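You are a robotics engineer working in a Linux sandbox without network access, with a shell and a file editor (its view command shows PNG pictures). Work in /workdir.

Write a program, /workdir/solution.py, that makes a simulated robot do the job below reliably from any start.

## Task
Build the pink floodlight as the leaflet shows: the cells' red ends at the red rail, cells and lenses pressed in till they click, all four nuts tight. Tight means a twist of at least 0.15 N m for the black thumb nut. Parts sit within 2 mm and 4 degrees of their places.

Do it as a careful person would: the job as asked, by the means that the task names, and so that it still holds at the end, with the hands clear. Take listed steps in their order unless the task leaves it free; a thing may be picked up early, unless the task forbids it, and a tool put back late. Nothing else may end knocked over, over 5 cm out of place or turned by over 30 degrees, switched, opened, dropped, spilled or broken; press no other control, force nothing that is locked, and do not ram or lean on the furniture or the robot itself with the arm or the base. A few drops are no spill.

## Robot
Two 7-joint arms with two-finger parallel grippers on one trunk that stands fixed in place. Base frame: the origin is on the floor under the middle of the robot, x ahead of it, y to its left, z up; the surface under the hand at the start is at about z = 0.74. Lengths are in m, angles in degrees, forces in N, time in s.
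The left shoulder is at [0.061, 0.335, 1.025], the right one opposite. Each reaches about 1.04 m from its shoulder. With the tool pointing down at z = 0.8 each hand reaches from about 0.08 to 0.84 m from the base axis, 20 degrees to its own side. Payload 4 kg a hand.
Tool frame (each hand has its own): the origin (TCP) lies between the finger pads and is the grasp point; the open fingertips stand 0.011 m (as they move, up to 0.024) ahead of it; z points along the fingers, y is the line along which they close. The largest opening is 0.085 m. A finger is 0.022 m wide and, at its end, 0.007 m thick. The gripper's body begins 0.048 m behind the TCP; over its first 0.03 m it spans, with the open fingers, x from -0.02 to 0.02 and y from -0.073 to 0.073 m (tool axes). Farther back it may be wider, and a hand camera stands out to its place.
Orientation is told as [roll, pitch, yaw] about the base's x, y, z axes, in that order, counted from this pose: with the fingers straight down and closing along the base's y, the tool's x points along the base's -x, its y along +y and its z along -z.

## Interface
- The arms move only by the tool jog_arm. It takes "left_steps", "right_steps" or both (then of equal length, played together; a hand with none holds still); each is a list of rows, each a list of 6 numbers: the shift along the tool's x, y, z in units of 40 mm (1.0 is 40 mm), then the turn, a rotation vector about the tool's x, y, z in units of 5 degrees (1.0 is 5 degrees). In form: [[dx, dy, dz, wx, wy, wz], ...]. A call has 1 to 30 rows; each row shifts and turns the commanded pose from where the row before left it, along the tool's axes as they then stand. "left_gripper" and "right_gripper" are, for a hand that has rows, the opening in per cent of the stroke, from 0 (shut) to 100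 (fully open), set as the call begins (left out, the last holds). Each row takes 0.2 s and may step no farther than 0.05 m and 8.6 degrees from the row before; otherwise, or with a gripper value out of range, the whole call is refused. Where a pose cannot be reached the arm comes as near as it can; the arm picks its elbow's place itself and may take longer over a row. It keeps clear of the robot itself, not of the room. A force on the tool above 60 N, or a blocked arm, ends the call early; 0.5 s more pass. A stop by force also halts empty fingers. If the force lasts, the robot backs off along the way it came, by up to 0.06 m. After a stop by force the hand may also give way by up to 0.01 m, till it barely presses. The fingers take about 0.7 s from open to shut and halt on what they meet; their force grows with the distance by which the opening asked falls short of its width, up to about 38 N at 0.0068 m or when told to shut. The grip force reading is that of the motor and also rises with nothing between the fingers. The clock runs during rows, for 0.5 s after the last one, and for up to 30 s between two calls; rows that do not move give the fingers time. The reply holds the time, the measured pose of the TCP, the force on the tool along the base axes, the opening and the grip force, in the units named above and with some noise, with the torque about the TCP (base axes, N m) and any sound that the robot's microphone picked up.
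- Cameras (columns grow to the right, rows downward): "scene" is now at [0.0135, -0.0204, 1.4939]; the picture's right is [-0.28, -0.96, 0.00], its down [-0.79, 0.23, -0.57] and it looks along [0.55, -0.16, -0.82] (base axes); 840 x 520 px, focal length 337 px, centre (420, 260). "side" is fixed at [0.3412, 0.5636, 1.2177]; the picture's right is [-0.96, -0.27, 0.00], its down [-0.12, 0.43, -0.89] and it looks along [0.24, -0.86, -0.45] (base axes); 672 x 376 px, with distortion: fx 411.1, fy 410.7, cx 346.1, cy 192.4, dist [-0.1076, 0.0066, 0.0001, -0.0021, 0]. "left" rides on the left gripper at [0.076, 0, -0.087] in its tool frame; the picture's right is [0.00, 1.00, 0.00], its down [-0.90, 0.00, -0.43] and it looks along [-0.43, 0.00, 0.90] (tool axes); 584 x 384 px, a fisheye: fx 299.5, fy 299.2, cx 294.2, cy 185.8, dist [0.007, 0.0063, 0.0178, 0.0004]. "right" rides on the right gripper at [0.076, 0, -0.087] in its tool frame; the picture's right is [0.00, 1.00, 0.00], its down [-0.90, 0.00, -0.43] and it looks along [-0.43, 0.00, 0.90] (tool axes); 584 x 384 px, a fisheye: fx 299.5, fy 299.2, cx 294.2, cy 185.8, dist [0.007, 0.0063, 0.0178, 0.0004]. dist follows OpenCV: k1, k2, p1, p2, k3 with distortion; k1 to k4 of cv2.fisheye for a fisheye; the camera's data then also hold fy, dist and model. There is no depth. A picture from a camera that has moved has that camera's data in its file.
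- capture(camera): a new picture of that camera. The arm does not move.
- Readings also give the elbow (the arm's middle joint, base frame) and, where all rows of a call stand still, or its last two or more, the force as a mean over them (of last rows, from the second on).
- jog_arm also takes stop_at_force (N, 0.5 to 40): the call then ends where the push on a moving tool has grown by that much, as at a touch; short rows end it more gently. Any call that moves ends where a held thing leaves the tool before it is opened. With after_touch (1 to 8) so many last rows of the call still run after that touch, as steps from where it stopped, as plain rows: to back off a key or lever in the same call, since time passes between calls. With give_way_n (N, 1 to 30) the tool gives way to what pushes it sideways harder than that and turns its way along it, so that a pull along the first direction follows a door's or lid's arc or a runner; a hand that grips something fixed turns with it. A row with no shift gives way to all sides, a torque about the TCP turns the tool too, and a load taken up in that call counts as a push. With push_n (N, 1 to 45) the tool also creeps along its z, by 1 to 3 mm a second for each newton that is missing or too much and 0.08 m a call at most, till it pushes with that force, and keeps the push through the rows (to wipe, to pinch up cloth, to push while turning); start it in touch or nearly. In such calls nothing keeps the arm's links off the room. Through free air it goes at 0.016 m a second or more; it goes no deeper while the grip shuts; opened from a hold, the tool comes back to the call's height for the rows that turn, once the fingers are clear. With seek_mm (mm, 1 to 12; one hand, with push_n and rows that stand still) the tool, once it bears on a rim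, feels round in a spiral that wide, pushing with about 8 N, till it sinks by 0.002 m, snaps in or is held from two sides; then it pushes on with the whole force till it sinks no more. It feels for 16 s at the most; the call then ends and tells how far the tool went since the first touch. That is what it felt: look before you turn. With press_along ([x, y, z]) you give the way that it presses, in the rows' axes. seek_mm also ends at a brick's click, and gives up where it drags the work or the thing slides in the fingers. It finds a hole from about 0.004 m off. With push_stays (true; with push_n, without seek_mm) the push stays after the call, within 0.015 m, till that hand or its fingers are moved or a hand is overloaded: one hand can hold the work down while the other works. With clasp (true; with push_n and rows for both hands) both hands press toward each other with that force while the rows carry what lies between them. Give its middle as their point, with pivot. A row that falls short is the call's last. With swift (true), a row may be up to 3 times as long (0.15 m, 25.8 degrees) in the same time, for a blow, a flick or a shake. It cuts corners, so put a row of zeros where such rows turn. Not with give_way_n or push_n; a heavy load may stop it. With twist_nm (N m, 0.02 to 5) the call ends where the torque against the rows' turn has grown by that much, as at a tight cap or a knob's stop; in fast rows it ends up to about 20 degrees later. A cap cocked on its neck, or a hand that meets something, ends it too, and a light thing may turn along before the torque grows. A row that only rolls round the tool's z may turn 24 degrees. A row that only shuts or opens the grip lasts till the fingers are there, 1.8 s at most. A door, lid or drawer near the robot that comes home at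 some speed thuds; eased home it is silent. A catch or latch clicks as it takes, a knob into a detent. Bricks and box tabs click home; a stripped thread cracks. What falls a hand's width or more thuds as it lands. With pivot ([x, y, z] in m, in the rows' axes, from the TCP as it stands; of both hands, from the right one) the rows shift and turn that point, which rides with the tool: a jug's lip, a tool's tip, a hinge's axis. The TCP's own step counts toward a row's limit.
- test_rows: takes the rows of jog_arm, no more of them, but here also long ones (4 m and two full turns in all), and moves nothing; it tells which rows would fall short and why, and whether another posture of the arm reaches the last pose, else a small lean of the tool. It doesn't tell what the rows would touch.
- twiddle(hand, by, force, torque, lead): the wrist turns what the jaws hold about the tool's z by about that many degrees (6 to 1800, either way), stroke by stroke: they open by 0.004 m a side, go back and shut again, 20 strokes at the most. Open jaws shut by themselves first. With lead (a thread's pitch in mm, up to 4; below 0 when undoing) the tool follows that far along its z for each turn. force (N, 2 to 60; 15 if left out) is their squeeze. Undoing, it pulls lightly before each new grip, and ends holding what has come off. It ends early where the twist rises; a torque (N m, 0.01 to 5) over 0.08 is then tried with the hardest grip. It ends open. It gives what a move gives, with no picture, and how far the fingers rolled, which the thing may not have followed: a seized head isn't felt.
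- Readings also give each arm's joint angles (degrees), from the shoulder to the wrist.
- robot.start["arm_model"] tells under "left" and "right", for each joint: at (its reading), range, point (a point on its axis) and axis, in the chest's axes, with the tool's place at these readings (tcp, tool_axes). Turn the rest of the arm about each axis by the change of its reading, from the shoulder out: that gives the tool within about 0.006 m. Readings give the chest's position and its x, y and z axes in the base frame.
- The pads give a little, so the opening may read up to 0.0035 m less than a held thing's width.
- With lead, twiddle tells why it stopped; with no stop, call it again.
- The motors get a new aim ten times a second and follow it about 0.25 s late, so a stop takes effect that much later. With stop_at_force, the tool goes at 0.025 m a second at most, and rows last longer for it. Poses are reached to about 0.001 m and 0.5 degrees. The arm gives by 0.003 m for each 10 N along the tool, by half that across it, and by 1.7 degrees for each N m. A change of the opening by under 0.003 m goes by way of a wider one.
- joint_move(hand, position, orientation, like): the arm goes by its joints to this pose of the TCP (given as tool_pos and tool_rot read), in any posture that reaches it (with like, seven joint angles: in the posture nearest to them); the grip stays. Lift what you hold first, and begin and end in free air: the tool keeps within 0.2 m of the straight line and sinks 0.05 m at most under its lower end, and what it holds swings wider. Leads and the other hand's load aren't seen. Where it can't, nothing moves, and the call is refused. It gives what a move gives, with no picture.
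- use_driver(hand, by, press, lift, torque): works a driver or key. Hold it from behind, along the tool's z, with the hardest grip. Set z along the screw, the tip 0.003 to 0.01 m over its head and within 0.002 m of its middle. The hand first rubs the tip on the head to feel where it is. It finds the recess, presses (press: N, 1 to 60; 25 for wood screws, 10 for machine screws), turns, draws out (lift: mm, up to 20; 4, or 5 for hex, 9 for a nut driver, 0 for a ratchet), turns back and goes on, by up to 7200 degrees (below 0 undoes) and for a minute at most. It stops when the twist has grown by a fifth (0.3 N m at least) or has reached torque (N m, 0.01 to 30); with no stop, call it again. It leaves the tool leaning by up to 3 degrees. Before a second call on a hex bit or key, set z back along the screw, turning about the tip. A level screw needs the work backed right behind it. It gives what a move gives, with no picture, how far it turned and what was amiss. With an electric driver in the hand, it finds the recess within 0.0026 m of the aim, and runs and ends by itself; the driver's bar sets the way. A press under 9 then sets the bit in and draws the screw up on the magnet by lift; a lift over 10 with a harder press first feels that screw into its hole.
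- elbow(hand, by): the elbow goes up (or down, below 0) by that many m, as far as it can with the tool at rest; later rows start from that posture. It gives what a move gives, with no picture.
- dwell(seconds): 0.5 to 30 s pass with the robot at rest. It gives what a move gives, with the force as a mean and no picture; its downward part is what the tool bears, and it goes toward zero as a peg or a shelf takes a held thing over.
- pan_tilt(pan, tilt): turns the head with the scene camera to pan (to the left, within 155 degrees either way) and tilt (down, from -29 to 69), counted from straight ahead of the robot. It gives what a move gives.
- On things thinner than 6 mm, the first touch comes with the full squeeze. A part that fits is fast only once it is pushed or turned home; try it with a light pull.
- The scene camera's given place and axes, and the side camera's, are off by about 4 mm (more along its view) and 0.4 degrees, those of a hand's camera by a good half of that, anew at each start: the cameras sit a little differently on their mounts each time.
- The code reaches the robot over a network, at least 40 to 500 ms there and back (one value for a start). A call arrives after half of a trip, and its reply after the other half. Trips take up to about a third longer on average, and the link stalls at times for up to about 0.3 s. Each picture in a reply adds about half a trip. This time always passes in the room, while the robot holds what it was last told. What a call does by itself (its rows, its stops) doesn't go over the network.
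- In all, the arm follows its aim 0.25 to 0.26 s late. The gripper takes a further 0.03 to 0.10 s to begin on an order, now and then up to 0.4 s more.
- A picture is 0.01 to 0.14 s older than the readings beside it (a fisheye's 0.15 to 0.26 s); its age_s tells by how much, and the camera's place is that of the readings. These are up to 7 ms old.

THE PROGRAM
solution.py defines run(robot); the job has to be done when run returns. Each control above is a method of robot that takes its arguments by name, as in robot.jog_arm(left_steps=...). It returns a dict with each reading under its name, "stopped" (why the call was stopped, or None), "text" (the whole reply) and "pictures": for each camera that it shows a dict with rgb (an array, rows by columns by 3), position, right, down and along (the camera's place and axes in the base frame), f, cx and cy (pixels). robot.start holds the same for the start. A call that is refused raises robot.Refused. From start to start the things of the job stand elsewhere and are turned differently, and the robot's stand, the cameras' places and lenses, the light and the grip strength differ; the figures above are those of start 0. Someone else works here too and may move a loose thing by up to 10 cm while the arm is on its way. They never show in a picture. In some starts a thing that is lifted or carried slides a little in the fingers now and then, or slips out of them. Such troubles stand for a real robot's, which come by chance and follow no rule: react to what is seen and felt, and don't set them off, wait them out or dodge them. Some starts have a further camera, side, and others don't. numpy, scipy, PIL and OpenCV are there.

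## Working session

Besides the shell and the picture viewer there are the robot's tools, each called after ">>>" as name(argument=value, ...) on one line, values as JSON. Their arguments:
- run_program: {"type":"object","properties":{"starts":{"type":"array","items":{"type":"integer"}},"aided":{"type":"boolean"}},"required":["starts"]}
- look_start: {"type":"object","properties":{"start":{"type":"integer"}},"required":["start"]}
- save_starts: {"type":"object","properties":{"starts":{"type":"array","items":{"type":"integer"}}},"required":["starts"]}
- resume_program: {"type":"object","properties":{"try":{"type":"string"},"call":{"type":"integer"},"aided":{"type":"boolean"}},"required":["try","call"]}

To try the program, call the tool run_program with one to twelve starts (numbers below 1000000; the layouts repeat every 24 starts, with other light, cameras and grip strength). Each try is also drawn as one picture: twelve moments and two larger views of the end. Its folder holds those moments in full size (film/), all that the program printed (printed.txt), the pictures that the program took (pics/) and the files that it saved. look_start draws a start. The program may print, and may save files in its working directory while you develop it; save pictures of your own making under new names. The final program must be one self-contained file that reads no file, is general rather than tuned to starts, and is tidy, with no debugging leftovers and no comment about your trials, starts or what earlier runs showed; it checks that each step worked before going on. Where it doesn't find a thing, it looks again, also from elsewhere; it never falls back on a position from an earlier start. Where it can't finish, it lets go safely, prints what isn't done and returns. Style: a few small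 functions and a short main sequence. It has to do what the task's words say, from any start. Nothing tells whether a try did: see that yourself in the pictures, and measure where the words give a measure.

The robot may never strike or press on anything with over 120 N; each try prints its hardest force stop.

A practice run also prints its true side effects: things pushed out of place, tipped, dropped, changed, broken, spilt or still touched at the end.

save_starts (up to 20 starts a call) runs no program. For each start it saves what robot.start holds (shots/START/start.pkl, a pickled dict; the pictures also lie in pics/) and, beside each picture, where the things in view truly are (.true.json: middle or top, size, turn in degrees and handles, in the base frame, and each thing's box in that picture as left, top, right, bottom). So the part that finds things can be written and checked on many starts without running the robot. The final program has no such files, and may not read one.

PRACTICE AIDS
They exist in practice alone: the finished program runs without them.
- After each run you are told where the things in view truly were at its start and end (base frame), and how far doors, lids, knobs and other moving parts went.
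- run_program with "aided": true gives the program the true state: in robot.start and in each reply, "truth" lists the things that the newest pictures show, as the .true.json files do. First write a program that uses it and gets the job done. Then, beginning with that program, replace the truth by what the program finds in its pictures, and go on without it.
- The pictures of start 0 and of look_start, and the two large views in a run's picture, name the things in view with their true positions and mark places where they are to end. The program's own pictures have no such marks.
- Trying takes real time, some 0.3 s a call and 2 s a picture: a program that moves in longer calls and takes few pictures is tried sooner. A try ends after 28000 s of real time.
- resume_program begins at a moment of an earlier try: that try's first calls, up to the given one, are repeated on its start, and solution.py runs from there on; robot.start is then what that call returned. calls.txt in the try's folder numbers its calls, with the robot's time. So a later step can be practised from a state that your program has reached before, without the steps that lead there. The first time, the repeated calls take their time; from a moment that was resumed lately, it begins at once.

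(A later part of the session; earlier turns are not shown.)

```bash
cd /workdir && cat src/1_parts.py src/2_vision.py
```

```text
"""Builds the pink floodlight: cells, lamp board, lenses, filter, frame, thumb nuts.

The head camera finds the parts roughly. The hand cameras, calibrated on the
lenses, measure them by fitting their outlines: on the bench, in the fingers
and in the case. Poses are 4x4 matrices in the base frame, in metres.
"""
from collections import namedtuple
from functools import lru_cache
from itertools import chain, islice, product, takewhile

import cv2
import numpy as np
from numpy.linalg import inv, norm
from scipy import ndimage
from scipy.optimize import least_squares
from scipy.spatial.transform import Rotation

MM = 0.001
UP = np.array([0.0, 0.0, 1.0])
BENCH = 0.74                    # the height of the bench
TRAVEL = BENCH + 0.122          # the TCP's height on its way between places


class Failed(Exception):
    """A step did not work."""


# ---------------------------------------------------------------- geometry

def pose(place=(0, 0, 0), yaw=0.0, pitch=0.0, roll=0.0):
    T = np.eye(4)
    T[:3, :3] = Rotation.from_euler('xyz', [roll, pitch, yaw], degrees=True).as_matrix()
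    T[:3, 3] = place
    return T


def nudge(x):
    """The small motion of x[:3] millimetres and the rotation vector x[3:6] in degrees."""
    T = np.eye(4)
    T[:3, :3] = cv2.Rodrigues(np.radians(np.array(x[3:6], float)))[0]
    T[:3, 3] = np.multiply(x[:3], MM)
    return T


def apply(T, points):
    return np.asarray(points) @ T[:3, :3].T + T[:3, 3]


def raised(T, height):
    return pose(height * UP) @ T


def above(T, height=TRAVEL):
    return raised(T, height - T[2, 3])


def foot(T):
    return above(T, BENCH)[:3, 3]


def turned(T, rotvec):
    """T turned about its own origin by a rotation vector in base axes (radians)."""
    T = T.copy()
    T[:3, :3] = cv2.Rodrigues(np.array(rotvec, float))[0] @ T[:3, :3]
    return T


def wrap(angle, period=360):
    return (angle + period / 2) % period - period / 2


def heading(vector):
    return np.degrees(np.arctan2(vector[1], vector[0]))


def unit(vector):
    return vector / (norm(vector) + 1e-12)


def angle_between(a, b):
    return np.degrees(np.arccos(np.clip(unit(a) @ unit(b), -1, 1)))


def apart(A, B):
    """The level distance between two poses."""
    return norm(A[:2, 3] - B[:2, 3])


# ---------------------------------------------------------------- the parts

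# A tone is a typical colour and the mix of r, g, b that drops at its outline.
GREY = np.array([1, 1, 1]) / 3
TONES = {'dark': ((50, 50, 54), -GREY), 'black': ((12, 12, 12), -1.5 * GREY),
         'dot': ((110, 130, 145), -GREY), 'glass': ((180, 198, 215), GREY),
         'white': ((205, 205, 200), GREY), 'steel': ((150, 150, 155), GREY),
         'mat': ((105, 120, 116), GREY), 'red': ((175, 40, 40), (1, -0.7, -0.1)),
         'pink': ((175, 55, 130), (0.7, -0.55, 0.1)), 'blue': ((45, 120, 185), (-0.7, 0, 0.7)),
         'green': ((45, 115, 65), (-1, 1, 0)), 'yellow': ((210, 180, 50), (0.3, 0.3, -0.8))}

# A shape is a convex body. It hides the outlines of shapes in its own and in lower layers.
Shape = namedtuple('Shape', 'points tone layer traced', defaults=(0, True))

# top: the height of the face seen from above. period: the turn after which it looks the same.
# grips: (turn of the fingers' closing line from the part's y, width there, reluctance).
# floor: how low the fingertips may reach. entry: the height over its seat at which it
# first can touch. press: the force that clicks it in.
Part = namedtuple('Part', 'name shapes top period grips floor entry press',
                  defaults=((), 0, 0, 0))


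def slab(a, b, low, high, r=0.0, at=(0, 0)):
    """The corners of a box with half sides a and b and corner radius r, given in mm."""
    t = np.radians(np.arange(0, 91, 15))
    arc = np.c_[a - r + r * np.cos(t), b - r + r * np.sin(t)]
    rim = np.vstack([arc * sign for sign in product((1, -1), (1, -1))]) + at
    return np.unique([(x, y, z) for x, y in rim for z in (low, high)], axis=0) * MM


def drum(r, low, high, at=(0, 0)):
    return slab(r, r, low, high, r, at)


def roller(r, start, end):
    """A cylinder that lies along x."""
    return apply(pose((0, 0, r * MM), pitch=90), drum(r, start, end))


BAYS = [(0, -38), (0, 38), (0, 0)]
SOCKETS = list(product((24, -24), (0, 40, -40)))
STUDS = list(product((42, -42), (-86, 86)))
MIDDLE = [(0, 0)]
SEAT = {'cell': 8, 'board': 28, 'lens': 30, 'filter': 49, 'frame': 56, 'nut': 67}
THREAD_PITCH, THREAD_LENGTH = 1 * MM, 6 * MM


def lamp(at):
    return [Shape(drum(14, 2, 2, at), 'dark', 1, False), Shape(drum(7, 2.3, 2.3, at), 'white', 2),
            Shape(drum(2.8, 2.3, 2.3, at), 'yellow', 3)]


RIB = Shape(slab(6, 28, 2, 17), 'steel', 4, False)
CELL = Part('cell', [Shape(roller(8.8, -32.3, 17), 'blue'), Shape(roller(8.9, 18, 31), 'red')],
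            12 * MM, 360, [(0, 18 * MM, 0)], 3 * MM, 18 * MM, 13)
BOARD = Part('board', [Shape(slab(47, 67, 0, 2, 3), 'green'), RIB, *sum(map(lamp, SOCKETS), [])],
             2 * MM, 180, [(90, 12 * MM, 0), (0, 56 * MM, 2)], 8.3 * MM, 29 * MM)
LENS = Part('lens', [Shape(drum(10.9, 16.8, 16.8), 'glass'), Shape(drum(3.4, 18.4, 18.4), 'dot', 1)],
            18.4 * MM, 0, [(0, 21.6 * MM, 0)], 8.7 * MM, 7 * MM, 10)
FILTER = Part('filter', [Shape(slab(51, 71, 0, 2.7, 3), 'pink')],
              3 * MM, 180, [(90, 6 * MM, 0), (0, 48 * MM, 2)], 4.3 * MM, 8 * MM)
FRAME = Part('frame', [Shape(slab(56, 97.8, 0, 5, 9), 'dark'),
                       Shape(slab(43, 62, 5, 5), 'mat', 1, False),
                       Shape(slab(55, 6, 5, 22), 'dark', 2, False)],
             5 * MM, 180, [(0, 12 * MM, 0)], 7.5 * MM, 15 * MM)
NUT = Part('nut', [Shape(drum(12.6, 6.5, 16.5), 'dark'), Shape(drum(3.6, 16.6, 16.6), 'black', 1)],
           16.6 * MM, 0, [(0, 24 * MM, 0)], 4 * MM, 4 * MM)


def extent(part):
    return max(norm(shape.points[:, :2], axis=1).max() for shape in part.shapes)


def outgrown(part, margin=8):
    """A convex body that holds the whole part, with a margin in mm."""
    a, b, top = abs(np.vstack([shape.points for shape in part.shapes])).max(axis=0) / MM
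    return slab(a + margin, b + margin, 0, top, margin if part.period else a + margin)


def seat_of(part, at=(0, 0)):
    """The pose of a part at its place, in the case's frame."""
    return pose(np.multiply((*at, SEAT[part.name]), MM))


def seated(part, at, layer, shapes=None, **changes):
    """The shapes of a part at its place in the case, raised by so many layers."""
    return [shape._replace(points=apply(seat_of(part, at), shape.points),
                           layer=shape.layer + layer, **changes) for shape in shapes or part.shapes]


def assembly(fitted):
    """The case as it looks with the parts in it; fitted tells the filled places by part name."""
    body = [slab(56, 76, 0, 55.6, 5.6)] + [drum(7.9, 0, 56, at) for at in STUDS]
    walls = [Shape(points, 'dark') for points in body]
    backdrop = [Shape(points, 'dark', 0, False) for points in body]
    if fitted['frame']:
        window = Shape(slab(43, 62, 61, 61), 'pink', 3, False)
        shapes = backdrop + seated(FRAME, (0, 0), 1) + [window]
        shapes += sum((seated(NUT, at, 4, traced=False) for at in fitted['nut']), [])
    elif fitted['filter']:
        shapes = walls + seated(FILTER, (0, 0), 1, traced=False)
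    elif fitted['board']:
        lamps = sum((lamp(at) for at in SOCKETS if at not in fitted['lens']), [])
        shapes = (backdrop if lamps else walls) + [Shape(slab(42, 62, 30, 30), 'green', 1, False)]
        shapes += seated(BOARD, (0, 0), 1, [RIB] + lamps)
        shapes += sum((seated(LENS, at, 6, traced=bool(lamps)) for at in fitted['lens']), [])
    else:
        shapes = walls + [Shape(slab(4.6, 56.1, 3.6, 23.7, at=(39.5, 0)), 'red', 1),
                          Shape(slab(2, 70, 27, 49, at=(50, 0)), 'dark', 2, False)]
        shapes += sum((seated(CELL, at, 1, traced=False) for at in fitted['cell']), [])
    fins = Shape(slab(58, 66, 5, 44), 'dark', 0, False)
    return Part('case', shapes + [fins], 56 * MM, 360)


def tip_length(gap):
    """How far the fingertips stand ahead of the TCP at this opening."""
    return np.interp(gap, [0.02, 0.04, 0.06, 0.085], [0.0242, 0.0225, 0.0186, 0.011])


def gripper_bodies(gap):
    """The fingers, their links and the palm as convex bodies in the tool frame."""
    g, tip = gap / 2 / MM, tip_length(gap) / MM
    pad = slab(11, 3.5, tip - 38, tip - 1, at=(0, g + 4))
    back = np.vstack([slab(7, 2, tip - 8, tip - 8, at=(0, g + 8)),
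                      slab(7, 5, tip - 40, tip - 20, at=(0, g + 11))])
    links = np.vstack([slab(17, 12, tip - 52, tip - 43, at=(0, g + 21)),
                       slab(19, 26, -70, -70, at=(0, 40))])
    side = [pad, back, links]
    return side + [body * (1, -1, 1) for body in side] + [slab(36, 45, -80, -68)]


# ---------------------------------------------------------------- seeing

def camera_pose(picture):
    T = np.eye(4)
    T[:3] = np.column_stack([picture[key] for key in ('right', 'down', 'along', 'position')])
    return T


class View:
    """A picture, the pose of its camera and a mask of what is hidden in it."""

    def __init__(self, picture, camera, tool=None):
        self.rgb = np.asarray(picture['rgb'], np.float32)
        self.camera, self.tool = camera, tool
        self.focal = np.array([picture['f'], picture.get('fy', picture['f'])])
        self.centre = np.array([picture['cx'], picture['cy']])
        self.fisheye = picture.get('model') == 'fisheye'
        self.dist = picture.get('dist', np.zeros(5))
        self.hidden = np.zeros(self.rgb.shape[:2], np.uint8)

    def pixels(self, points):
        local = (np.asarray(points) - self.camera[:3, 3]) @ self.camera[:3, :3]
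        side, depth = norm(local[..., :2], axis=-1) + 1e-12, np.maximum(local[..., 2], 1e-3)
        if self.fisheye:
            r, terms = np.arctan2(side, depth), self.dist
        else:
            r, terms = side / depth, self.dist[:2]
        r = r * (1 + sum(k * r ** (2 * i + 2) for i, k in enumerate(terms)))
        return self.centre + self.focal * local[..., :2] * (r / side)[..., None]

    def flat(self, points):
        """Where a pinhole camera would show the points: straight edges stay straight."""
        local = (points - self.camera[:3, 3]) @ self.camera[:3, :3]
        return self.focal * local[:, :2] / np.maximum(local[:, 2:], 2e-3)

    def outline(self, body):
        """The corners on the outline of a convex body, points along it, and their tangents."""
        order = cv2.convexHull(self.flat(body).astype(np.float32), returnPoints=False)[:, 0]
        corners = body[np.append(order, order[0])]
        run = np.r_[0, np.cumsum(norm(np.diff(self.pixels(corners), axis=0), axis=1) + 1e-6)]
        count = int(np.clip(run[-1] / 4, 20, 300))
        at = np.interp((np.arange(count) + 0.5) / count * run[-1], run, np.arange(len(run)))
        tangents = np.diff(corners, axis=0)[at.astype(int)]
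        return corners, corners[at.astype(int)] + tangents * (at % 1)[:, None], tangents

    def hide(self, bodies):
        for body in bodies:
            polygon = self.pixels(self.outline(body)[1]).round().astype(np.int32)
            cv2.fillPoly(self.hidden, [polygon], 1)
            cv2.polylines(self.hidden, [polygon], True, 1, 5)

    def shows(self, pixels):
        pixels = np.float32(pixels).reshape(-1, pixels.shape[-2], 2)
        clear = np.pad(1 - self.hidden[3:-3, 3:-3], 3)
        return cv2.remap(clear, pixels, None, cv2.INTER_NEAREST).squeeze() > 0

    def from_above(self, middle, span, step):
        """The picture laid onto a level plane: its colours, places and what is in view."""
        x, y = [np.arange(-half, half, step) for half in np.broadcast_to(span, 2)]
        places = np.stack(np.meshgrid(x, y, [0.0], indexing='ij'), -1)[:, :, 0] + middle
        pixels = np.float32(self.pixels(places))
        blur = max(0.3, 0.4 * step * self.focal[0] / norm(middle - self.camera[:3, 3]))
        rgb = cv2.remap(cv2.GaussianBlur(self.rgb, (0, 0), blur), pixels, None, cv2.INTER_LINEAR)
        return rgb, places, self.shows(pixels)


def contrasts(rgb):
    """Brightness and two colour differences, on a scale that the light's strength only shifts."""
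    mix = [[0.33, 1.0, -0.6], [0.34, -1.0, -0.6], [0.33, 0.0, 1.2]]
    return np.float32(np.log(np.float32(rgb) + 20) @ mix)


def sketch(part, yaw, slant, step):
    """The part on the mat, as View.from_above shows it to a camera that looks along slant."""
    half = int((extent(part) + 7 * MM) / step)
    image = np.full((6 * half + 3, 6 * half + 3, 3), TONES['mat'][0], np.uint8)
    for shape in sorted(part.shapes, key=lambda shape: shape.layer):
        points = apply(pose(yaw=yaw), shape.points)
        level = points[:, :2] - (points[:, 2:] - part.top) * slant[:2] / slant[2]
        corners = np.int32((level[:, ::-1] / step * 3 + 3 * half + 1).round())
        cv2.fillConvexPoly(image, cv2.convexHull(corners), TONES[shape.tone][0])
    return cv2.resize(image, (2 * half + 1,) * 2, interpolation=cv2.INTER_AREA)


def likeness(image, model, mask):
    """How well the masked model correlates with the image at each place; faint matches count less."""
    def sweep(image, kernel=np.float32(mask)):
        return cv2.matchTemplate(image, kernel, cv2.TM_CCORR)

    model = (model - model[mask].mean(axis=0)) * mask[..., None]
    match, power = sweep(image, model), (model ** 2).sum()
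    spread = sweep((image ** 2).sum(axis=-1)) - sum(sweep(one) ** 2 for one in cv2.split(image)) / mask.sum()
    return match / np.sqrt(power * np.maximum(spread, power / 4))


def detect(view, part, place, span, least=0.45):
    """Rough poses of all that looks like the part within span of a place: [(score, pose)], best first."""
    size = extent(part)
    step = np.clip(size / 20, 1.2 * MM, 3 * MM)
    slant = place + part.top * UP - view.camera[:3, 3]
    rgb, places, seen = view.from_above(place + part.top * UP, np.add(span, size + 0.01), step)
    if not seen.any():
        return []
    rgb[~seen] = np.median(rgb[seen], axis=0)
    image, blur = contrasts(rgb), max(0.5, 0.8 * norm(slant) / view.focal[0] / step)
    yaws, scores = np.arange(0, max(part.period, 1), 6), []
    for yaw in yaws:
        drawing = sketch(part, yaw, slant, step)
        near = ndimage.distance_transform_edt((drawing == drawing[0, 0]).all(axis=-1)) < 9 * MM / step
        model = contrasts(cv2.GaussianBlur(drawing, (0, 0), blur))
        scores.append(np.pad(likeness(image, model, near), len(model) // 2))
    best, turn, found = np.max(scores, axis=0), np.argmax(scores, axis=0), []
    best[(abs(places - place)[..., :2] > span).any(axis=-1)] = 0
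    while best.max() > least and len(found) < 12:
        at = np.unravel_index(best.argmax(), best.shape)
        found.append((best[at], pose(places[at] - part.top * UP, yaws[turn[at]])))
        best[norm(places - places[at], axis=-1) < max(0.018, 0.6 * size)] = 0
    return found


def inside(polygon, points, margin):
    """Which points lie in a closed convex polygon that is grown by margin."""
    sides = np.diff(polygon, axis=0)
    outward = sides[:, ::-1] * (1, -1) / (norm(sides, axis=1, keepdims=True) + 1e-9)
    return (((points[:, None] - polygon[:-1]) * outward).sum(axis=2) < margin).all(axis=1)


Edges = namedtuple('Edges', 'view tone points normals pixels sought')


def find_edges(view, part, T, reach):
    """Seeks the picture's edges within reach pixels of the outlines of the part at T."""
    outlines = [view.outline(apply(T, shape.points)) for shape in part.shapes]
    polygons = [view.flat(corners) for corners, _, _ in outlines]
    offsets, found = np.arange(-reach - 1.5, reach + 1.6, 0.2), []
    for shape, (_, points, tangents) in zip(part.shapes, outlines):
        if not shape.traced:
            continue
        pixels = view.pixels(points)
        keep = view.shows(pixels)
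        for other, polygon in zip(part.shapes, polygons):
            if other is not shape and other.layer >= shape.layer:
                keep &= ~inside(polygon, view.flat(points), 1.5)
        if not keep.any():
            continue
        points, pixels = points[keep], pixels[keep]
        normals = (view.pixels(points + 0.01 * tangents[keep]) - pixels)[:, ::-1] * (1, -1)
        normals /= norm(normals, axis=1, keepdims=True) + 1e-12
        across = np.float32(pixels[:, None] + normals[:, None] * offsets[:, None])
        profile = cv2.remap(view.rgb, across, None, cv2.INTER_CUBIC, borderMode=cv2.BORDER_REPLICATE)
        drop = -5 * ndimage.gaussian_filter1d(profile @ TONES[shape.tone][1], 3, order=1, mode='nearest')
        peaks = (drop == ndimage.maximum_filter1d(drop, 5)) & (abs(offsets) <= reach) & (drop > 2.5)
        merit = drop * peaks * view.shows(across) * np.exp(-0.5 * (offsets / reach) ** 2)
        hit = merit.max(axis=1) > 0
        found.append(Edges(view, shape.tone, apply(inv(T), points[hit]), normals[hit],
                           across[hit, merit.argmax(axis=1)[hit]], len(points)))
    return found


def misfit(edges, T):
    return ((edges.view.pixels(apply(T, edges.points)) - edges.pixels) * edges.normals).sum(axis=1)


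def agreement(found, T):
    """The share of the outlines at which the pictures show an edge; each tone counts alike."""
    shares = []
    for tone in {edges.tone for edges in found}:
        alike = [edges for edges in found if edges.tone == tone]
        met = sum((abs(misfit(edges, T)) < 1.0).sum() for edges in alike)
        shares.append(met / max(10, sum(edges.sought for edges in alike)))
    return np.mean(shares) if shares else 0.0


def fit(views, part, guess, doubt, reach=8, axes=None):
    """Fits the part's outlines to the views and returns its pose and their agreement.

    doubt tells how far the guess may be off along and about the given axes (mm, degrees).
    """
    axes = guess if axes is None else axes
    local, scale, x = inv(axes) @ guess, np.append(doubt, 0.3), np.zeros(7)

    def posed(x):
        return axes @ nudge(x * scale) @ local

    def errors(x):
        return np.concatenate([misfit(edges, posed(x)) for edges in found]) + x[6] * scale[6]

    for radius in (reach, max(2, 0.6 * reach), max(2, 0.3 * reach), 1.5):
        found = [edges for view in views for edges in find_edges(view, part, posed(x), radius)]
        if sum(len(edges.points) for edges in found) < 8:
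            return guess, 0.0
        now = errors(x)
        slopes = np.column_stack([(errors(x + 1e-3 * d) - now) / 1e-3 for d in np.eye(7)])
        change = np.zeros(7)
        for width in np.geomspace(radius, radius / 4, 8):
            weights = 1 / (1 + ((now + slopes @ change) / width) ** 2) / (0.1 + 0.003 * len(now))
            change = -np.linalg.solve(slopes.T * weights @ slopes + np.eye(7), slopes.T * weights @ now + x)
        x = x + change
    return posed(x), agreement(found, posed(x))


LYING = (5, 5, 0.1, 0.1, 0.1, 5)       # doubts for a part that lies flat
TRAY = 10 * MM                          # the height at which cells rest on their tray


def measure(views, part, guess):
    """Fits a part that lies on the mat; a cell may also rest on its tray or lean on it."""
    if part is not CELL:
        return fit(views, part, guess, LYING)
    T, _ = fit(views, part, guess, (5, 5, 4, 0, 6, 5))
    slope = T[2, 0] if abs(T[2, 0]) > 0.07 else 0.0
    lift = 32.3 * MM * abs(slope)
    rest = np.clip(round((T[2, 3] - lift - BENCH) / TRAY), 0, 1) * TRAY
    T = pose(foot(T) + (rest + lift) * UP, heading(T[:3, 0]), -np.degrees(np.arcsin(slope)))
    return fit(views, part, T, (3, 3, 0.1 + 5 * abs(slope), 0, 10 * abs(slope), 2), 5)


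def recognise(view, part, place, span):
    """The fitted poses of all parts of this kind that the view shows within span of a place."""
    fits, found = [measure([view], part, rough) for _, rough in detect(view, part, place, span, 0.35)], []
    for T, quality in sorted(fits, key=lambda result: -result[1]):
        if quality > 0.6 and all(apart(T, other) > 0.017 for other in found):
            found.append(T)
    return found


def clearance_map(view, middle, span, step, ignore=()):
    """For each place on the bench, the distance to the nearest thing that is not bare mat.

    ignore lists bodies that are taken to be bare mat.
    """
    rgb, places, seen = view.from_above(middle, span, step)
    image = contrasts(cv2.GaussianBlur(rgb, (0, 0), 0.8))
    greyish = seen & (norm(image[..., 1:] - contrasts(TONES['mat'][0])[1:], axis=-1) < 0.2)
    off = image - np.median(image[greyish if greyish.any() else seen], axis=0)
    bare = ~seen | (abs(off[..., 0]) < 0.33) & (norm(off[..., 1:], axis=-1) < 0.12)
    for body in ignore:
        polygon = view.flat(view.outline(body)[0])
        bare |= inside(polygon, view.flat(places.reshape(-1, 3)), 0).reshape(bare.shape)
    return places, ndimage.distance_transform_edt(np.pad(bare, 1))[1:-1, 1:-1] * step
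```

```bash
cd /workdir && cat src/3_arm.py
```

```text
# ---------------------------------------------------------------- the arms

FINGERS_DOWN = np.diag([-1.0, 1, -1, 1])
MOUNT = np.array([[0, -0.9026, -0.4305, 0.076], [1, 0, 0, 0],
                  [0, -0.4305, 0.9026, -0.087], [0, 0, 0, 1]])
HAND_LENGTH, ARM_LENGTH = 0.3095, 0.726     # TCP to wrist; wrist to shoulder at the most
WRIST_RANGE = 158                           # roll either way from its middle
WIDE = 0.085
ROW_UNITS = np.array([40, 40, 40, 5, 5, 5])     # mm and degrees
STILL = [[0.0] * 6]


def decompose(T):
    """A tool pose as its tilt from upright (a rotation vector) and its yaw."""
    tilt = unit(np.cross(-UP, T[:3, 2])) * np.radians(angle_between(-UP, T[:3, 2]))
    return tilt, heading(-turned(T, -tilt)[:3, 0])


def variances(mm, degrees):
    return np.diag(np.repeat([mm * MM, np.radians(degrees)], 3) ** 2)


def jog(rows, gap=None, **options):
    """Plays rows ({arm: rows}) together, with the fingers set to gap; tells if it was stopped."""
    count = max(map(len, rows.values()))
    for first in range(0, count, 30):
        for arm, own in rows.items():
            options[arm.name + '_steps'] = (own + STILL * (count - len(own)))[first:first + 30]
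            if gap is not None:
                options[arm.name + '_gripper'] = float(min(100, 100 * gap / WIDE))
        reply = arm.robot.jog_arm(**options)
        for arm in rows:
            arm.follow(options, reply)
        if reply['stopped']:
            return True
    return False


class Arm:
    """One arm: tool is the measured pose of its hand, aim the commanded one."""

    def __init__(self, robot, name):
        self.robot, self.name = robot, name
        self.side = 1 if name == 'left' else -1
        self.shoulder = np.array([0.0615, self.side * 0.3352, 1.025])
        self.mount = MOUNT
        self.load = 0.0             # the width of what the fingers hold
        self.clicks = 0             # parts heard to click in, less those heard to pop out
        self.read(robot.start)
        self.aim_anew(self.tool)

    def aim_anew(self, T):
        self.aim, self.doubt = T, variances(0.35, 0.09)

    def read(self, reply):
        roll, pitch, yaw = reply[self.name + '_tool_rot']
        self.tool = pose(reply[self.name + '_tool_pos'], yaw, pitch, roll) @ FINGERS_DOWN
        self.gap = reply[self.name + '_finger_gap']
        heard = str(reply.get('heard'))
        self.clicks += heard.count('snap') - heard.count('pop')

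    def follow(self, call, reply):
        """Takes in the outcome of a jog."""
        self.read(reply)
        start = self.aim
        for row in call[self.name + '_steps']:
            self.aim = self.aim @ nudge(row * ROW_UNITS)
        if reply['stopped']:
            self.aim_anew(self.tool)
        elif 'twist_nm' in call:
            self.aim = above(self.aim, self.tool[2, 3])
        elif not np.allclose(self.aim, start):
            self.correct_aim((self.aim - start)[:3, 3], 0.7 if 'stop_at_force' in call else 1.5)
        if self.load and (self.gap < self.load - 4 * MM or 'left the tool' in str(reply['stopped'])):
            self.load = 0.0
            raise Failed(f'a part slipped out of the {self.name} hand')

    def correct_aim(self, travel, scatter):
        """Rows are relative, so errors in the aim add up; a Kalman filter weighs in the readings."""
        lever = np.eye(6)
        lever[:3, 3:] = np.cross(travel, np.eye(3))
        self.doubt = lever @ self.doubt @ lever.T
        turn = Rotation.from_matrix((self.tool @ inv(self.aim))[:3, :3]).as_rotvec()
        miss = np.r_[(self.tool - self.aim)[:3, 3], turn]
        if norm(miss[:3]) < 5 * MM:
            gain = self.doubt @ inv(self.doubt + variances(scatter, 0.18))
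            self.aim = pose(gain[:3] @ miss) @ turned(self.aim, gain[3:] @ miss)
            self.doubt = self.doubt - gain @ self.doubt

    def span(self, T):
        """From the shoulder to the wrist, with the tool at T."""
        return T[:3, 3] - HAND_LENGTH * T[:3, 2] - self.shoulder

    def roll(self, T):
        """The wrist's turn from the middle of its range, with the tool at T."""
        return wrap(decompose(T)[1] - heading(self.span(T)) - 180)

    def strain(self, T):
        """How awkward the pose is for this arm; infinite where it cannot get there."""
        length, roll = norm(self.span(T)), abs(self.roll(T))
        if length > ARM_LENGTH or roll > WRIST_RANGE:
            return np.inf
        return max(0, (length - 0.70) / 0.02) ** 2 + (roll / 140) ** 4 + roll / 900

    def facing(self, place, shift, roll=0.0, lean=0.0):
        """The tool pointed at a place and then shifted, leaning back as far as the reach asks."""
        bearing = heading(place - self.shoulder)
        hand = pose(yaw=180 + roll) @ FINGERS_DOWN @ pose(pitch=lean) @ pose(shift)
        for back in range(0, 50, 5):
            T = pose(place, bearing, -back) @ hand
            if norm(self.span(T)) < ARM_LENGTH:
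                return T
        raise Failed(f'the {self.name} hand cannot reach there')

    def path(self, T, goal, step):
        """Poses from T to the goal that turn the wrist the way round that it can go."""
        first, last = [np.r_[P[:3, 3], decompose(P)[0], heading(self.span(P)) + 180 + self.roll(P)]
                       for P in (T, goal)]
        way = last - first
        count = int(max(norm(way[:3]) / step, (np.degrees(norm(way[3:6])) + abs(way[6])) / 8.4)) + 1
        return [turned(pose(at[:3], at[6]) @ FINGERS_DOWN, at[3:6])
                for at in np.linspace(first, last, count + 1)[1:]]

    def rows(self, *goals, step=0.045):
        """Rows through the goals, rounded as the robot rounds them."""
        T, rows = self.aim, []
        for goal in goals:
            for ahead in self.path(T, goal, step):
                change = inv(T) @ ahead
                turn = Rotation.from_matrix(change[:3, :3]).as_rotvec(degrees=True)
                row = np.r_[(change[:3, 3] / MM).round(1), turn.round(2)]
                rows.append((row / ROW_UNITS).tolist())
                T = T @ nudge(row)
        return rows

    def move(self, *goals, step=0.045, gap=None, **options):
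        return jog({self: self.rows(*goals, step=step) + STILL}, gap, **options)

    def feel(self, goal, force, step=2.5 * MM):
        """Goes slowly, which also makes the arm exact, till it meets this force; tells if it did."""
        return self.move(goal, step=step, stop_at_force=force)

    def grip(self, gap):
        jog({self: STILL}, gap)

    def let_go(self, slack=8 * MM):
        self.load = 0.0
        self.grip(self.gap + slack)
        self.move(raised(self.aim, 0.015), step=6 * MM)
        self.rise()

    def rise(self):
        if self.aim[2, 3] < TRAVEL - 3 * MM:
            self.move(above(self.aim), step=0.025)

    def park(self):
        """Takes the hand out of the head camera's view and out of the other hand's way."""
        place = [0.40, self.side * 0.47, 1.0]
        if norm(self.tool[:3, 3] - place) > 0.01:
            self.read(self.robot.joint_move(hand=self.name, position=place, orientation=[0, 0, 180],
                                            like=[0, 20, 0, 90, 0, 70, 0]))
            self.aim_anew(pose(place, 180) @ FINGERS_DOWN)

    def look(self):
        picture = self.robot.capture(camera=self.name)['pictures'][self.name]
        view = View(picture, self.tool @ self.mount, self.tool)
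        view.hide([apply(self.tool, body) for body in gripper_bodies(self.gap)])
        return view

    def calibrate(self, place):
        """Finds how the camera sits on the hand, from several views of the lenses round a place."""
        lenses, sights = [], []
        for roll, lean, aside in ((-120, 0, 0.07), (-70, 22, -0.06), (-20, 0, 0.08),
                                  (20, 25, -0.08), (70, 22, 0.06), (120, 0, -0.07)):
            jog({self: self.rows(self.facing(place, (0, aside, -0.125), roll, lean)) + STILL * 5}, WIDE)
            view = self.look()
            for T in recognise(view, LENS, place, 0.11):
                top = apply(T, (0, 0, 17 * MM))
                if all(norm(top - lens) > 0.018 for lens in lenses):
                    lenses.append(top)
                sights.append((view, norm(top - lenses, axis=1).argmin(), view.pixels(top)))
        if len(sights) < len(lenses) + 4:
            raise Failed(f'the {self.name} camera sees too few lenses to be calibrated')

        def errors(x):
            tops = lenses + np.pad(x[6:].reshape(-1, 2), ((0, 0), (0, 1))) * MM
            for view, _, _ in sights:
                view.camera = view.tool @ MOUNT @ nudge(x)
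            misses = [(view.pixels(tops[i]) - pixel) / 0.4 for view, i, pixel in sights]
            return np.concatenate(misses + [x[:6] / (3, 3, 3, 0.3, 0.3, 0.3)])

        x = least_squares(errors, np.zeros(6 + 2 * len(lenses)), loss='soft_l1').x
        self.mount = MOUNT @ nudge(least_squares(errors, x, loss='cauchy', f_scale=2).x)


# ---------------------------------------------------------------- choosing a grip

SLACK = 12 * MM                 # how much wider than a part the fingers open to take it

# hold is the tool's pose in the part's frame; source and goal are poses of the part.
Plan = namedtuple('Plan', 'cost arm width hold source goal')


def alike(T, period):
    """The poses in which a part looks as it does at T."""
    return [T @ pose(yaw=yaw) for yaw in range(0, 360, period or 15)]


def grasps(part):
    """All ways to hold the part: (cost, width, tool pose in the part's frame)."""
    for (turn, width, cost), flip, lean in product(part.grips, (0, 180), range(-24, 31, 3)):
        sine, cosine = np.sin(np.radians(lean)), np.cos(np.radians(lean))
        back = tip_length(width) + (11 * abs(sine) - 5) * MM / cosine
        upright = pose((part.floor + 5 * MM) * UP, turn + flip) @ FINGERS_DOWN
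        yield cost + (lean / 10) ** 2, width, upright @ pose(pitch=lean) @ pose((0, 0, -back))


@lru_cache
def hand_points(gap):
    """Points spread over the gripper and its camera, in the tool frame."""
    bodies = gripper_bodies(gap) + [slab(24, 24, -115, -78, at=(80, 0))]
    pairs = np.vstack([(body[:, None] + body).reshape(-1, 3) / 2 for body in bodies])
    return np.unique(pairs.round(4), axis=0)


def clearance(points, case):
    """How near the points come to the case and its studs."""
    local = abs(apply(inv(case), points)) / MM
    boxes = (local - (56, 76, 61), abs(local - (42, 86, 0)) - (9, 9, 70))
    return min(norm(np.maximum(box, 0), axis=-1).min() for box in boxes) * MM


def choose_grip(arms, part, source, goals, hindrance=lambda tool, width: 0):
    """The easiest way to bring the part from source to one of the goals, or None."""
    def easiest(poses, extra=lambda tool, width: 0):
        tools = [T @ hold for T in poses]
        costs = [arm.strain(above(tool)) for tool in tools]
        costs = [c + extra(tool, width) if c < least else c for c, tool in zip(costs, tools)]
        return min(costs), poses[np.argmin(costs)]

    best, least, sources = None, np.inf, alike(source, part.period)
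    for (cost, width, hold), arm in product(sorted(grasps(part), key=lambda way: way[0]), arms):
        leaving, goal = easiest(goals)
        if cost + leaving < least:
            taking, start = easiest(sources, hindrance)
            if cost + leaving + taking < least:
                least = cost + leaving + taking
                best = Plan(least, arm, width, hold, start, goal)
    return best
```

```bash
cd /workdir && cat src/4_job.py
```

```text
# ---------------------------------------------------------------- finding things

AREA = (0.19, 0.47)     # half sides of the stretch of bench on which the parts lie


class Bench:
    """The two arms and what is known about the work."""

    def __init__(self, robot):
        self.robot = robot
        self.arms = [Arm(robot, 'left'), Arm(robot, 'right')]
        self.middle = np.array([0.62, 0.0, BENCH])
        self.case = self.overview = None
        self.fitted = {name: [] for name in SEAT}
        self.tight = []

    def use(self, arm):
        """Parks every hand but this one."""
        for other in self.arms:
            if other is not arm:
                other.rise()
                other.park()
        return arm

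    def survey(self):
        self.use(None)
        picture = self.robot.capture(camera='scene')['pictures']['scene']
        self.overview = View(picture, camera_pose(picture))
        return self.overview

    def peer(self, place, distance, arm=None):
        """A view from about straight above a place, by the given hand or the nearer one."""
        arm = self.use(arm or min(self.arms, key=lambda arm: norm(place - arm.shoulder)))
        tool = arm.facing(place, (-0.01, 0, -distance), -heading(place - arm.shoulder), 15)
        arm.move(tool, gap=None if arm.load else WIDE)
        return arm.look()

    def sightings(self, part):
        """Rough poses of the part: from the head first, then from the hands passing over the bench."""
        yield from detect(self.survey(), part, self.middle, AREA)
        for across, ahead in product((0.25, -0.25, 0.75, -0.75), (-0.5, 0.5)):
            place = self.middle + (ahead * AREA[0], across * AREA[1], 0)
            yield from detect(self.peer(place, 0.22), part, place, np.multiply(AREA, (0.55, 0.28)))

    def track(self, view, fitted=None):
        """Measures the case anew; tells whether the view shows it about where it was."""
        T, quality = fit([view], assembly(fitted or self.fitted), self.case, (3, 3, 0.1, 0.1, 0.1, 3), 6)
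        if quality > 0.5:
            self.case = pose(foot(T), heading(T[:3, 0]))
        return quality > 0.5

    def find_case(self, arm=None):
        """Looks for the case where it last was, then all over the bench."""
        if self.case is not None and self.track(self.peer(foot(self.case), 0.15, arm)):
            return
        case = assembly(self.fitted)
        for _, rough in chain([(0, self.case)] * (self.case is not None), self.sightings(case)):
            for self.case in recognise(self.peer(foot(rough), 0.2, arm), case, foot(rough), 0.05):
                if self.track(self.peer(foot(self.case), 0.15, arm)):
                    return
        raise Failed('the case was not found')

    def calibrate(self):
        lenses = [T[:3, 3] for _, T in islice(self.sightings(LENS), 4)]
        if not lenses:
            raise Failed('no lens was found')
        for arm in self.arms:
            self.use(arm).calibrate(np.median(lenses, axis=0))

    def unclicked(self):
        """How many of the cells and lenses in the case are not clicked in."""
        return len(self.fitted['cell'] + self.fitted['lens']) - sum(arm.clicks for arm in self.arms)

    def free_places(self, radius, ignore=()):
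        """Places with bare mat all round, those that both hands reach well first."""
        places, room = clearance_map(self.overview, self.middle, (0.2, 0.45), 3 * MM, ignore)
        places = places[::5, ::5][room[::5, ::5] > radius]
        return sorted(places, key=lambda place: max(norm(place - arm.shoulder) for arm in self.arms))


def examine(bench, plan, part):
    """Measures the part from two sides, trying others where it gleams: its pose and a view, or None."""
    arm, T, views = bench.use(plan.arm), plan.source, []
    tool = plan.source @ plan.hold
    inward = -unit(arm.span(tool))
    aside = np.copysign(0.06, inward @ tool[:3, 1]) * tool[:3, 1]
    for shift in (aside + 0.012 * inward, np.zeros(3), -0.05 * tool[:3, 0], -aside):
        arm.move(above(pose(foot(T) - foot(plan.source) + shift) @ tool), gap=WIDE)
        view = arm.look()
        found = recognise(view, part, foot(T), 0.015 if views else 0.04)
        if found:
            T = min(found, key=lambda other: apart(other, T))
            views.append(view)
        elif not detect(view, part, foot(T), 0.04, 0.3):
            return None
        if len(views) == 2:
            T, quality = measure(views, part, T)
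            return (T, view) if quality > 0.35 else None
    return None


# ---------------------------------------------------------------- moving parts

def plan_move(bench, part, T, goals, view=None):
    """Plans the way to a goal or, where no grip serves both ends, to a better place on the mat."""
    if view is not None and not part.period:
        own = apply(T, drum(15, 0, 19))
        places, room = clearance_map(view, foot(T), 0.06, 1.5 * MM, [own])

    def hindrance(tool, width):
        cost = max(0, 8 - clearance(apply(tool, hand_points(width + SLACK)), bench.case) / MM) ** 2 / 2
        if view is not None and not part.period:
            tips = apply(tool, slab(8, (width + SLACK) / 2 / MM + 4, 20, 20))
            cells = ((tips - places[0, 0])[:, :2] / (1.5 * MM)).astype(int)
            cost += max(0, 10 - room[tuple(cells.T)].min() / MM) ** 2 / 10
        return cost

    plan = choose_grip(bench.arms, part, T, goals, hindrance)
    if plan and plan.cost < 7:
        return plan
    for place in bench.free_places(extent(part) + 0.012, [apply(T, outgrown(part))])[:12]:
        stops = [S for S in alike(pose(place), 30) if angle_between(S[:3, 0], bench.case[:3, 0]) < 65]
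        first = choose_grip(bench.arms, part, T, stops, hindrance)
        second = first and choose_grip(bench.arms, part, first.goal, goals)
        if second and (not plan or second.cost + 3 < plan.cost):
            return first
    return plan


def take(bench, plan, part):
    """Grips the part after a last look at it; returns its pose in the tool's frame."""
    arm, tool = bench.use(plan.arm), plan.source @ plan.hold
    arm.move(above(tool), raised(tool, 0.025), gap=plan.width + SLACK)
    T, quality = fit([arm.look()], part, plan.source, (1.5, 1.5, 0.1, 0.1, 0.1, 1))
    if quality < 0.25:
        raise Failed(f'the {part.name} is no longer where it was')
    tool = T @ plan.hold
    arm.move(raised(tool, 0.021), step=3 * MM)
    arm.feel(tool, 5, 3 * MM)
    if arm.tool[2, 3] > tool[2, 3] + 4 * MM:
        raise Failed(f'a finger met something beside the {part.name}')
    held = inv(plan.hold)
    held[:3, 3] = (inv(arm.tool) @ T)[:3, 3] * (1, 0, 1)
    arm.grip(0)
    if abs(arm.gap - plan.width) > 3.5 * MM:
        arm.let_go()
        raise Failed(f'the fingers missed the {part.name}')
    arm.load = arm.gap
    return held


def fetch(bench, part, goals):
    """Finds a loose part of this kind and grips it; returns the plan and its pose in the hand."""
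    for _, rough in bench.sightings(part):
        if (abs((inv(bench.case) @ rough)[:2, 3]) < (0.06, 0.095)).all():
            continue
        plan = plan_move(bench, part, rough, goals)
        seen = plan and examine(bench, plan, part)
        plan = seen and plan_move(bench, part, seen[0], goals, seen[1])
        if plan:
            return plan, take(bench, plan, part)
    raise Failed(f'no {part.name} was found within reach')


def carry(bench, arm, part, held, goal):
    """Carries the part low over the mat, and lifts it higher only where the case is near."""
    def is_clear(T):
        return (clearance(apply(T, hand_points(round(arm.gap, 3))), bench.case) > 0.01
                and clearance(foot(T @ held), bench.case) > extent(part) + 0.02)

    low, tool = raised(arm.aim, 0.04), goal @ inv(held)
    way = [low] + arm.path(low, above(tool, low[2, 3]), 0.01)
    clear = list(takewhile(is_clear, way))
    if len(clear) == len(way):
        arm.move(low, way[-1], step=0.025)
    else:
        last = (clear or way[:1])[-1]
        arm.move(low, last, above(last), above(tool), step=0.025)


def regard(bench, arm, part, held):
    """Looks at the part in the fingers; returns its pose there and whether the case seems in place."""
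    view, T = arm.look(), arm.tool @ held
    axes = pose(T[:3, 3] - arm.tool[:3, 3]) @ arm.tool
    kept = fit([view], part, T, (2, 0.3, 0.3, 0.2, 0.3, 0.5), 8, axes)
    slid = fit([view], part, T, (4, 0.3, 4, 0.2, 8, 0.5), 14, axes)
    if slid[1] > max(0.85, kept[1] + 0.35):
        T = slid[0]
    elif kept[1] > 0.4:
        T = kept[0]
    view.hide([apply(T, outgrown(part, 1))])
    return inv(arm.tool) @ T, extent(part) > 0.05 or bench.track(view)


def lower(arm, part, tool):
    """Lowers the part till it bears and presses till it clicks; tells whether it went in."""
    clicks = arm.clicks
    touched = arm.feel(raised(tool, -5 * MM), 4)
    height = arm.tool[2, 3] - tool[2, 3]
    if not part.press:
        return touched and abs(height) < 1.8 * MM
    if arm.clicks == clicks and height > part.entry / 2:
        return False
    for force in (part.press, 1.7 * part.press):
        if arm.clicks == clicks:
            arm.feel(raised(arm.aim, -25 * MM), force)
    if apart(arm.tool, tool) > 2 * MM:
        arm.move(pose((foot(tool) - foot(arm.tool)) / 2) @ arm.aim, step=2 * MM)
    return True


def insert(bench, plan, part, held):
    arm, seat = plan.arm, inv(bench.case) @ plan.goal
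    held, in_place = regard(bench, arm, part, held)
    if not in_place:
        bench.find_case(arm)
        arm.move(above(bench.case @ seat @ inv(held)))
    for dx, dy in ((0, 0), (0, 0), (-1, 0), (1, 0), (0, 1), (0, -1)):
        arm.move(raised(bench.case @ seat @ inv(held), part.entry + 0.012), step=0.025)
        held, _ = regard(bench, arm, part, held)
        tool = bench.case @ pose((dx * MM, dy * MM, 0)) @ seat @ inv(held)
        arm.move(raised(tool, part.entry + 6 * MM), step=2.5 * MM)
        if lower(arm, part, tool):
            return arm.let_go(3.4 * MM if part.press else 8 * MM)
    raise Failed(f'the {part.name} does not go into its place')


def set_down(arm, tool):
    arm.move(raised(tool, 0.025), step=0.025)
    arm.feel(raised(tool, -3 * MM), 4)
    arm.let_go()


def seen_in_place(bench, arm, part, at):
    """Looks into the case, from other sides too if need be; tells whether the part is at its place."""
    fitted = {**bench.fitted, part.name: bench.fitted[part.name] + [at]}
    for shift in ((0, 0, 0), (-0.03, 0.05, 0), (-0.03, -0.05, 0)):
        view = bench.peer(foot(bench.case) + shift, 0.14, arm)
        if bench.track(view, fitted):
            seat = bench.case @ seat_of(part, at)
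            T, quality = fit([view], part, seat, LYING, 5)
            if quality > 0.55 and apart(T, seat) < 2 * MM:
                return True
    return False


def press_home(bench, arm, part):
    """Presses on the fitted parts of this kind with the shut fingers, till all are clicked in."""
    for at in bench.fitted[part.name][::-1] * 2:
        if bench.unclicked() > 0:
            top = apply(bench.case @ seat_of(part, at), 18 * MM * UP)
            roll = wrap(heading(bench.case[:3, 0]) - heading(top - arm.shoulder), 180)
            tool = arm.facing(top, (0, 0, -tip_length(0)), roll)
            bench.use(arm).move(above(tool), raised(tool, 0.03), gap=0)
            arm.feel(raised(tool, -8 * MM), 1.5 * part.press)
            arm.rise()
            bench.find_case(arm)
    if bench.unclicked() > 0:
        raise Failed(f'a {part.name} does not click in')


def ways_in(part, at):
    """The poses at its place in which a part leaves room for the fingers, in the case's frame."""
    if part is CELL:
        return [seat_of(part, at) @ pose(9 * MM * UP, roll=6 * np.sign(at[1])) @ pose(-9 * MM * UP)]
    return alike(seat_of(part, at), 15 if part is NUT else 180)


def install(bench, part, at):
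    """Brings one part to its place in the case."""
    for _ in range(5):
        plan = None
        try:
            goals = [bench.case @ T for T in ways_in(part, at)]
            plan, held = fetch(bench, part, goals)
            carry(bench, plan.arm, part, held, plan.goal)
            if apart(plan.goal, goals[0]) > MM:
                set_down(plan.arm, plan.goal @ inv(held))
                continue
            insert(bench, plan, part, held)
            if not (seen_in_place(bench, plan.arm, part, at) or part.press):
                raise Failed(f'the {part.name} is not seen at its place')
            break
        except Failed as trouble:
            print(f'{trouble}; trying again')
            if plan and plan.arm.load:
                plan.arm.move(above(plan.arm.aim), above(plan.source @ plan.hold), step=0.025)
                set_down(plan.arm, plan.source @ plan.hold)
            bench.use(None)
            bench.find_case()
    else:
        raise Failed(f'a {part.name} could not be fitted')
    bench.fitted[part.name].append(at)
    press_home(bench, plan.arm, part)


# ---------------------------------------------------------------- the nuts

FLAT = 45               # a nut's flats repeat after this turn
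STROKE = 7 * FLAT


def stud(case, at):
    return (case @ seat_of(NUT, at))[:3, 3]


def nearer_pose(bench):
    """The nearest free pose of the case in which each hand stands upright over its two studs."""
    def reached(case):
        return all(norm(bench.arms[at[1] < 0].span(above(pose(stud(case, at)) @ FINGERS_DOWN)))
                   < ARM_LENGTH - 0.012 for at in STUDS)

    def cost(case):
        rim = apply(case, slab(58, 100, 0, 0, 20))
        cells = np.clip(((rim - places[0, 0])[:, :2] / (3 * MM)).astype(int), 0, len(room) - 1)
        return (apart(case, bench.case) + angle_between(case[:3, 0], bench.case[:3, 0]) * MM
                + 5 * max(0, 0.025 - room[tuple(cells.T)].min()))

    own = apply(bench.case, slab(75, 115, 0, 90))
    places, room = clearance_map(bench.survey(), foot(bench.case), 0.3, 3 * MM, [own])
    cases = [pose((dx * MM, dy * MM, 0)) @ bench.case @ pose(yaw=yaw)
             for dx, dy, yaw in product(range(0, -180, -10), range(-60, 61, 20), range(-20, 21, 5))]
    cases = list(filter(reached, cases))
    if not cases:
        raise Failed('the studs are out of reach')
    return min(cases, key=cost)


def slide_case(bench, goal):
    """Slides the case over the mat by the bar of its frame."""
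    for _ in range(4):
        if apart(bench.case, goal) < 6 * MM and angle_between(bench.case[:3, 0], goal[:3, 0]) < 3:
            return
        plan = choose_grip(bench.arms, FRAME._replace(period=360), bench.case @ seat_of(FRAME),
                           [goal @ seat_of(FRAME)])
        if not plan:
            break
        try:
            held = take(bench, plan, FRAME)
            plan.arm.move(plan.goal @ inv(held), step=5 * MM, stop_at_force=25)
            T = plan.arm.tool @ held
            bench.case = pose(foot(T), heading(T[:3, 0]))
        except Failed as trouble:
            print(f'{trouble}; trying again')
        plan.arm.let_go()
        bench.find_case(plan.arm)
    raise Failed('the case cannot be slid to where it should be')


def spin(angle, pitch=0.0, step=22.5):
    """Rows that roll the tool and follow a thread."""
    count = max(1, int(np.ceil(abs(angle) / step)))
    return [(np.array([0, 0, pitch / MM / 360, 0, 0, 1]) * angle / count / ROW_UNITS).tolist()] * count


def straddle(arm, place):
    """Sets the open fingers round a nut, with the wrist wound back; returns the tool's pose."""
    tool = arm.facing(place, (0, 0, -0.029), STROKE / 2)
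    arm.move(raised(tool, 0.025), gap=0.036)
    if arm.feel(tool, 5):
        raise Failed('a finger met a nut')
    return tool


def tighten(arm):
    """Turns on slowly with the full grip; tells whether the nut withstands the twist, twice over."""
    arm.grip(0)
    for _ in range(2):
        angle = min(80, arm.roll(arm.aim) + STROKE / 2)
        if angle < 5 or not jog({arm: spin(angle, step=4) + STILL}, twist_nm=0.25):
            return False
    return True


def screw_down(bench, studs):
    """Screws down two opposite nuts ({arm: stud}); each hand keeps the case still for the other."""
    tools = {arm: straddle(arm, stud(bench.case, at)) for arm, at in studs.items()}
    depths, loose = dict.fromkeys(studs, 0.0), list(studs)
    for _ in range(16):
        rolls = {arm: arm.roll(arm.aim) for arm in studs}
        strokes = {arm: spin((rolls[arm] + STROKE / 2 + 1) // FLAT * FLAT, THREAD_PITCH) for arm in loose}
        if jog({arm: STILL * 3 + strokes.get(arm, []) + STILL for arm in studs}, 0.0205, twist_nm=0.1):
            loose = [arm for arm in loose if not tighten(arm)]
        rows = {}
        for arm, tool in tools.items():
            depths[arm] += (rolls[arm] - arm.roll(arm.aim)) / 360 * THREAD_PITCH
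            place = tool[:3, 3] - min(depths[arm], THREAD_LENGTH) * UP
            upright = pose(place, decompose(arm.aim)[1]) @ FINGERS_DOWN
            back = (STROKE / 2 + 1 - arm.roll(arm.aim)) // FLAT * FLAT
            rows[arm] = STILL * 2 + arm.rows(upright) + spin(-back)
        if not loose:
            break
        jog(rows, 0.034)
    jog({arm: STILL for arm in studs}, 0.036)
    jog({arm: arm.rows(raised(arm.aim, 0.035), step=0.01) for arm in studs})
    bench.tight += [at for arm, at in studs.items() if arm not in loose and depths[arm] > 0.8 * THREAD_LENGTH]


def fasten(bench):
    """Tightens the nuts with the case drawn nearer to the hands, and puts the case back."""
    home = bench.case
    slide_case(bench, nearer_pose(bench))
    left, right = bench.arms
    for x, y in STUDS[1::2]:
        bench.find_case(left)
        screw_down(bench, {left: (x, y), right: (-x, -y)})
    bench.find_case()
    slide_case(bench, home)


# ---------------------------------------------------------------- the job

STEPS = [(CELL, BAYS), (BOARD, MIDDLE), (LENS, SOCKETS), (FILTER, MIDDLE), (FRAME, MIDDLE), (NUT, STUDS)]


def report(bench):
    missing = {f'{part.name} to fit': len(places) - len(bench.fitted[part.name]) for part, places in STEPS}
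    missing.update({'part to click in': bench.unclicked(), 'nut to tighten': len(STUDS) - len(bench.tight)})
    undone = [f'{count} x {what}' for what, count in missing.items() if count > 0]
    print('Not done: ' + ', '.join(undone) if undone else 'The floodlight is built.')


def run(robot):
    bench = Bench(robot)
    try:
        bench.calibrate()
        bench.find_case()
        bench.middle = foot(bench.case) - (0.1, 0, 0)
        for part, places in STEPS:
            for at in places:
                install(bench, part, at)
        fasten(bench)
    except (Failed, robot.Refused) as trouble:
        print(f'Stopped: {trouble}')
        for arm in bench.arms:
            arm.let_go()
    report(bench)
    bench.use(None)
```

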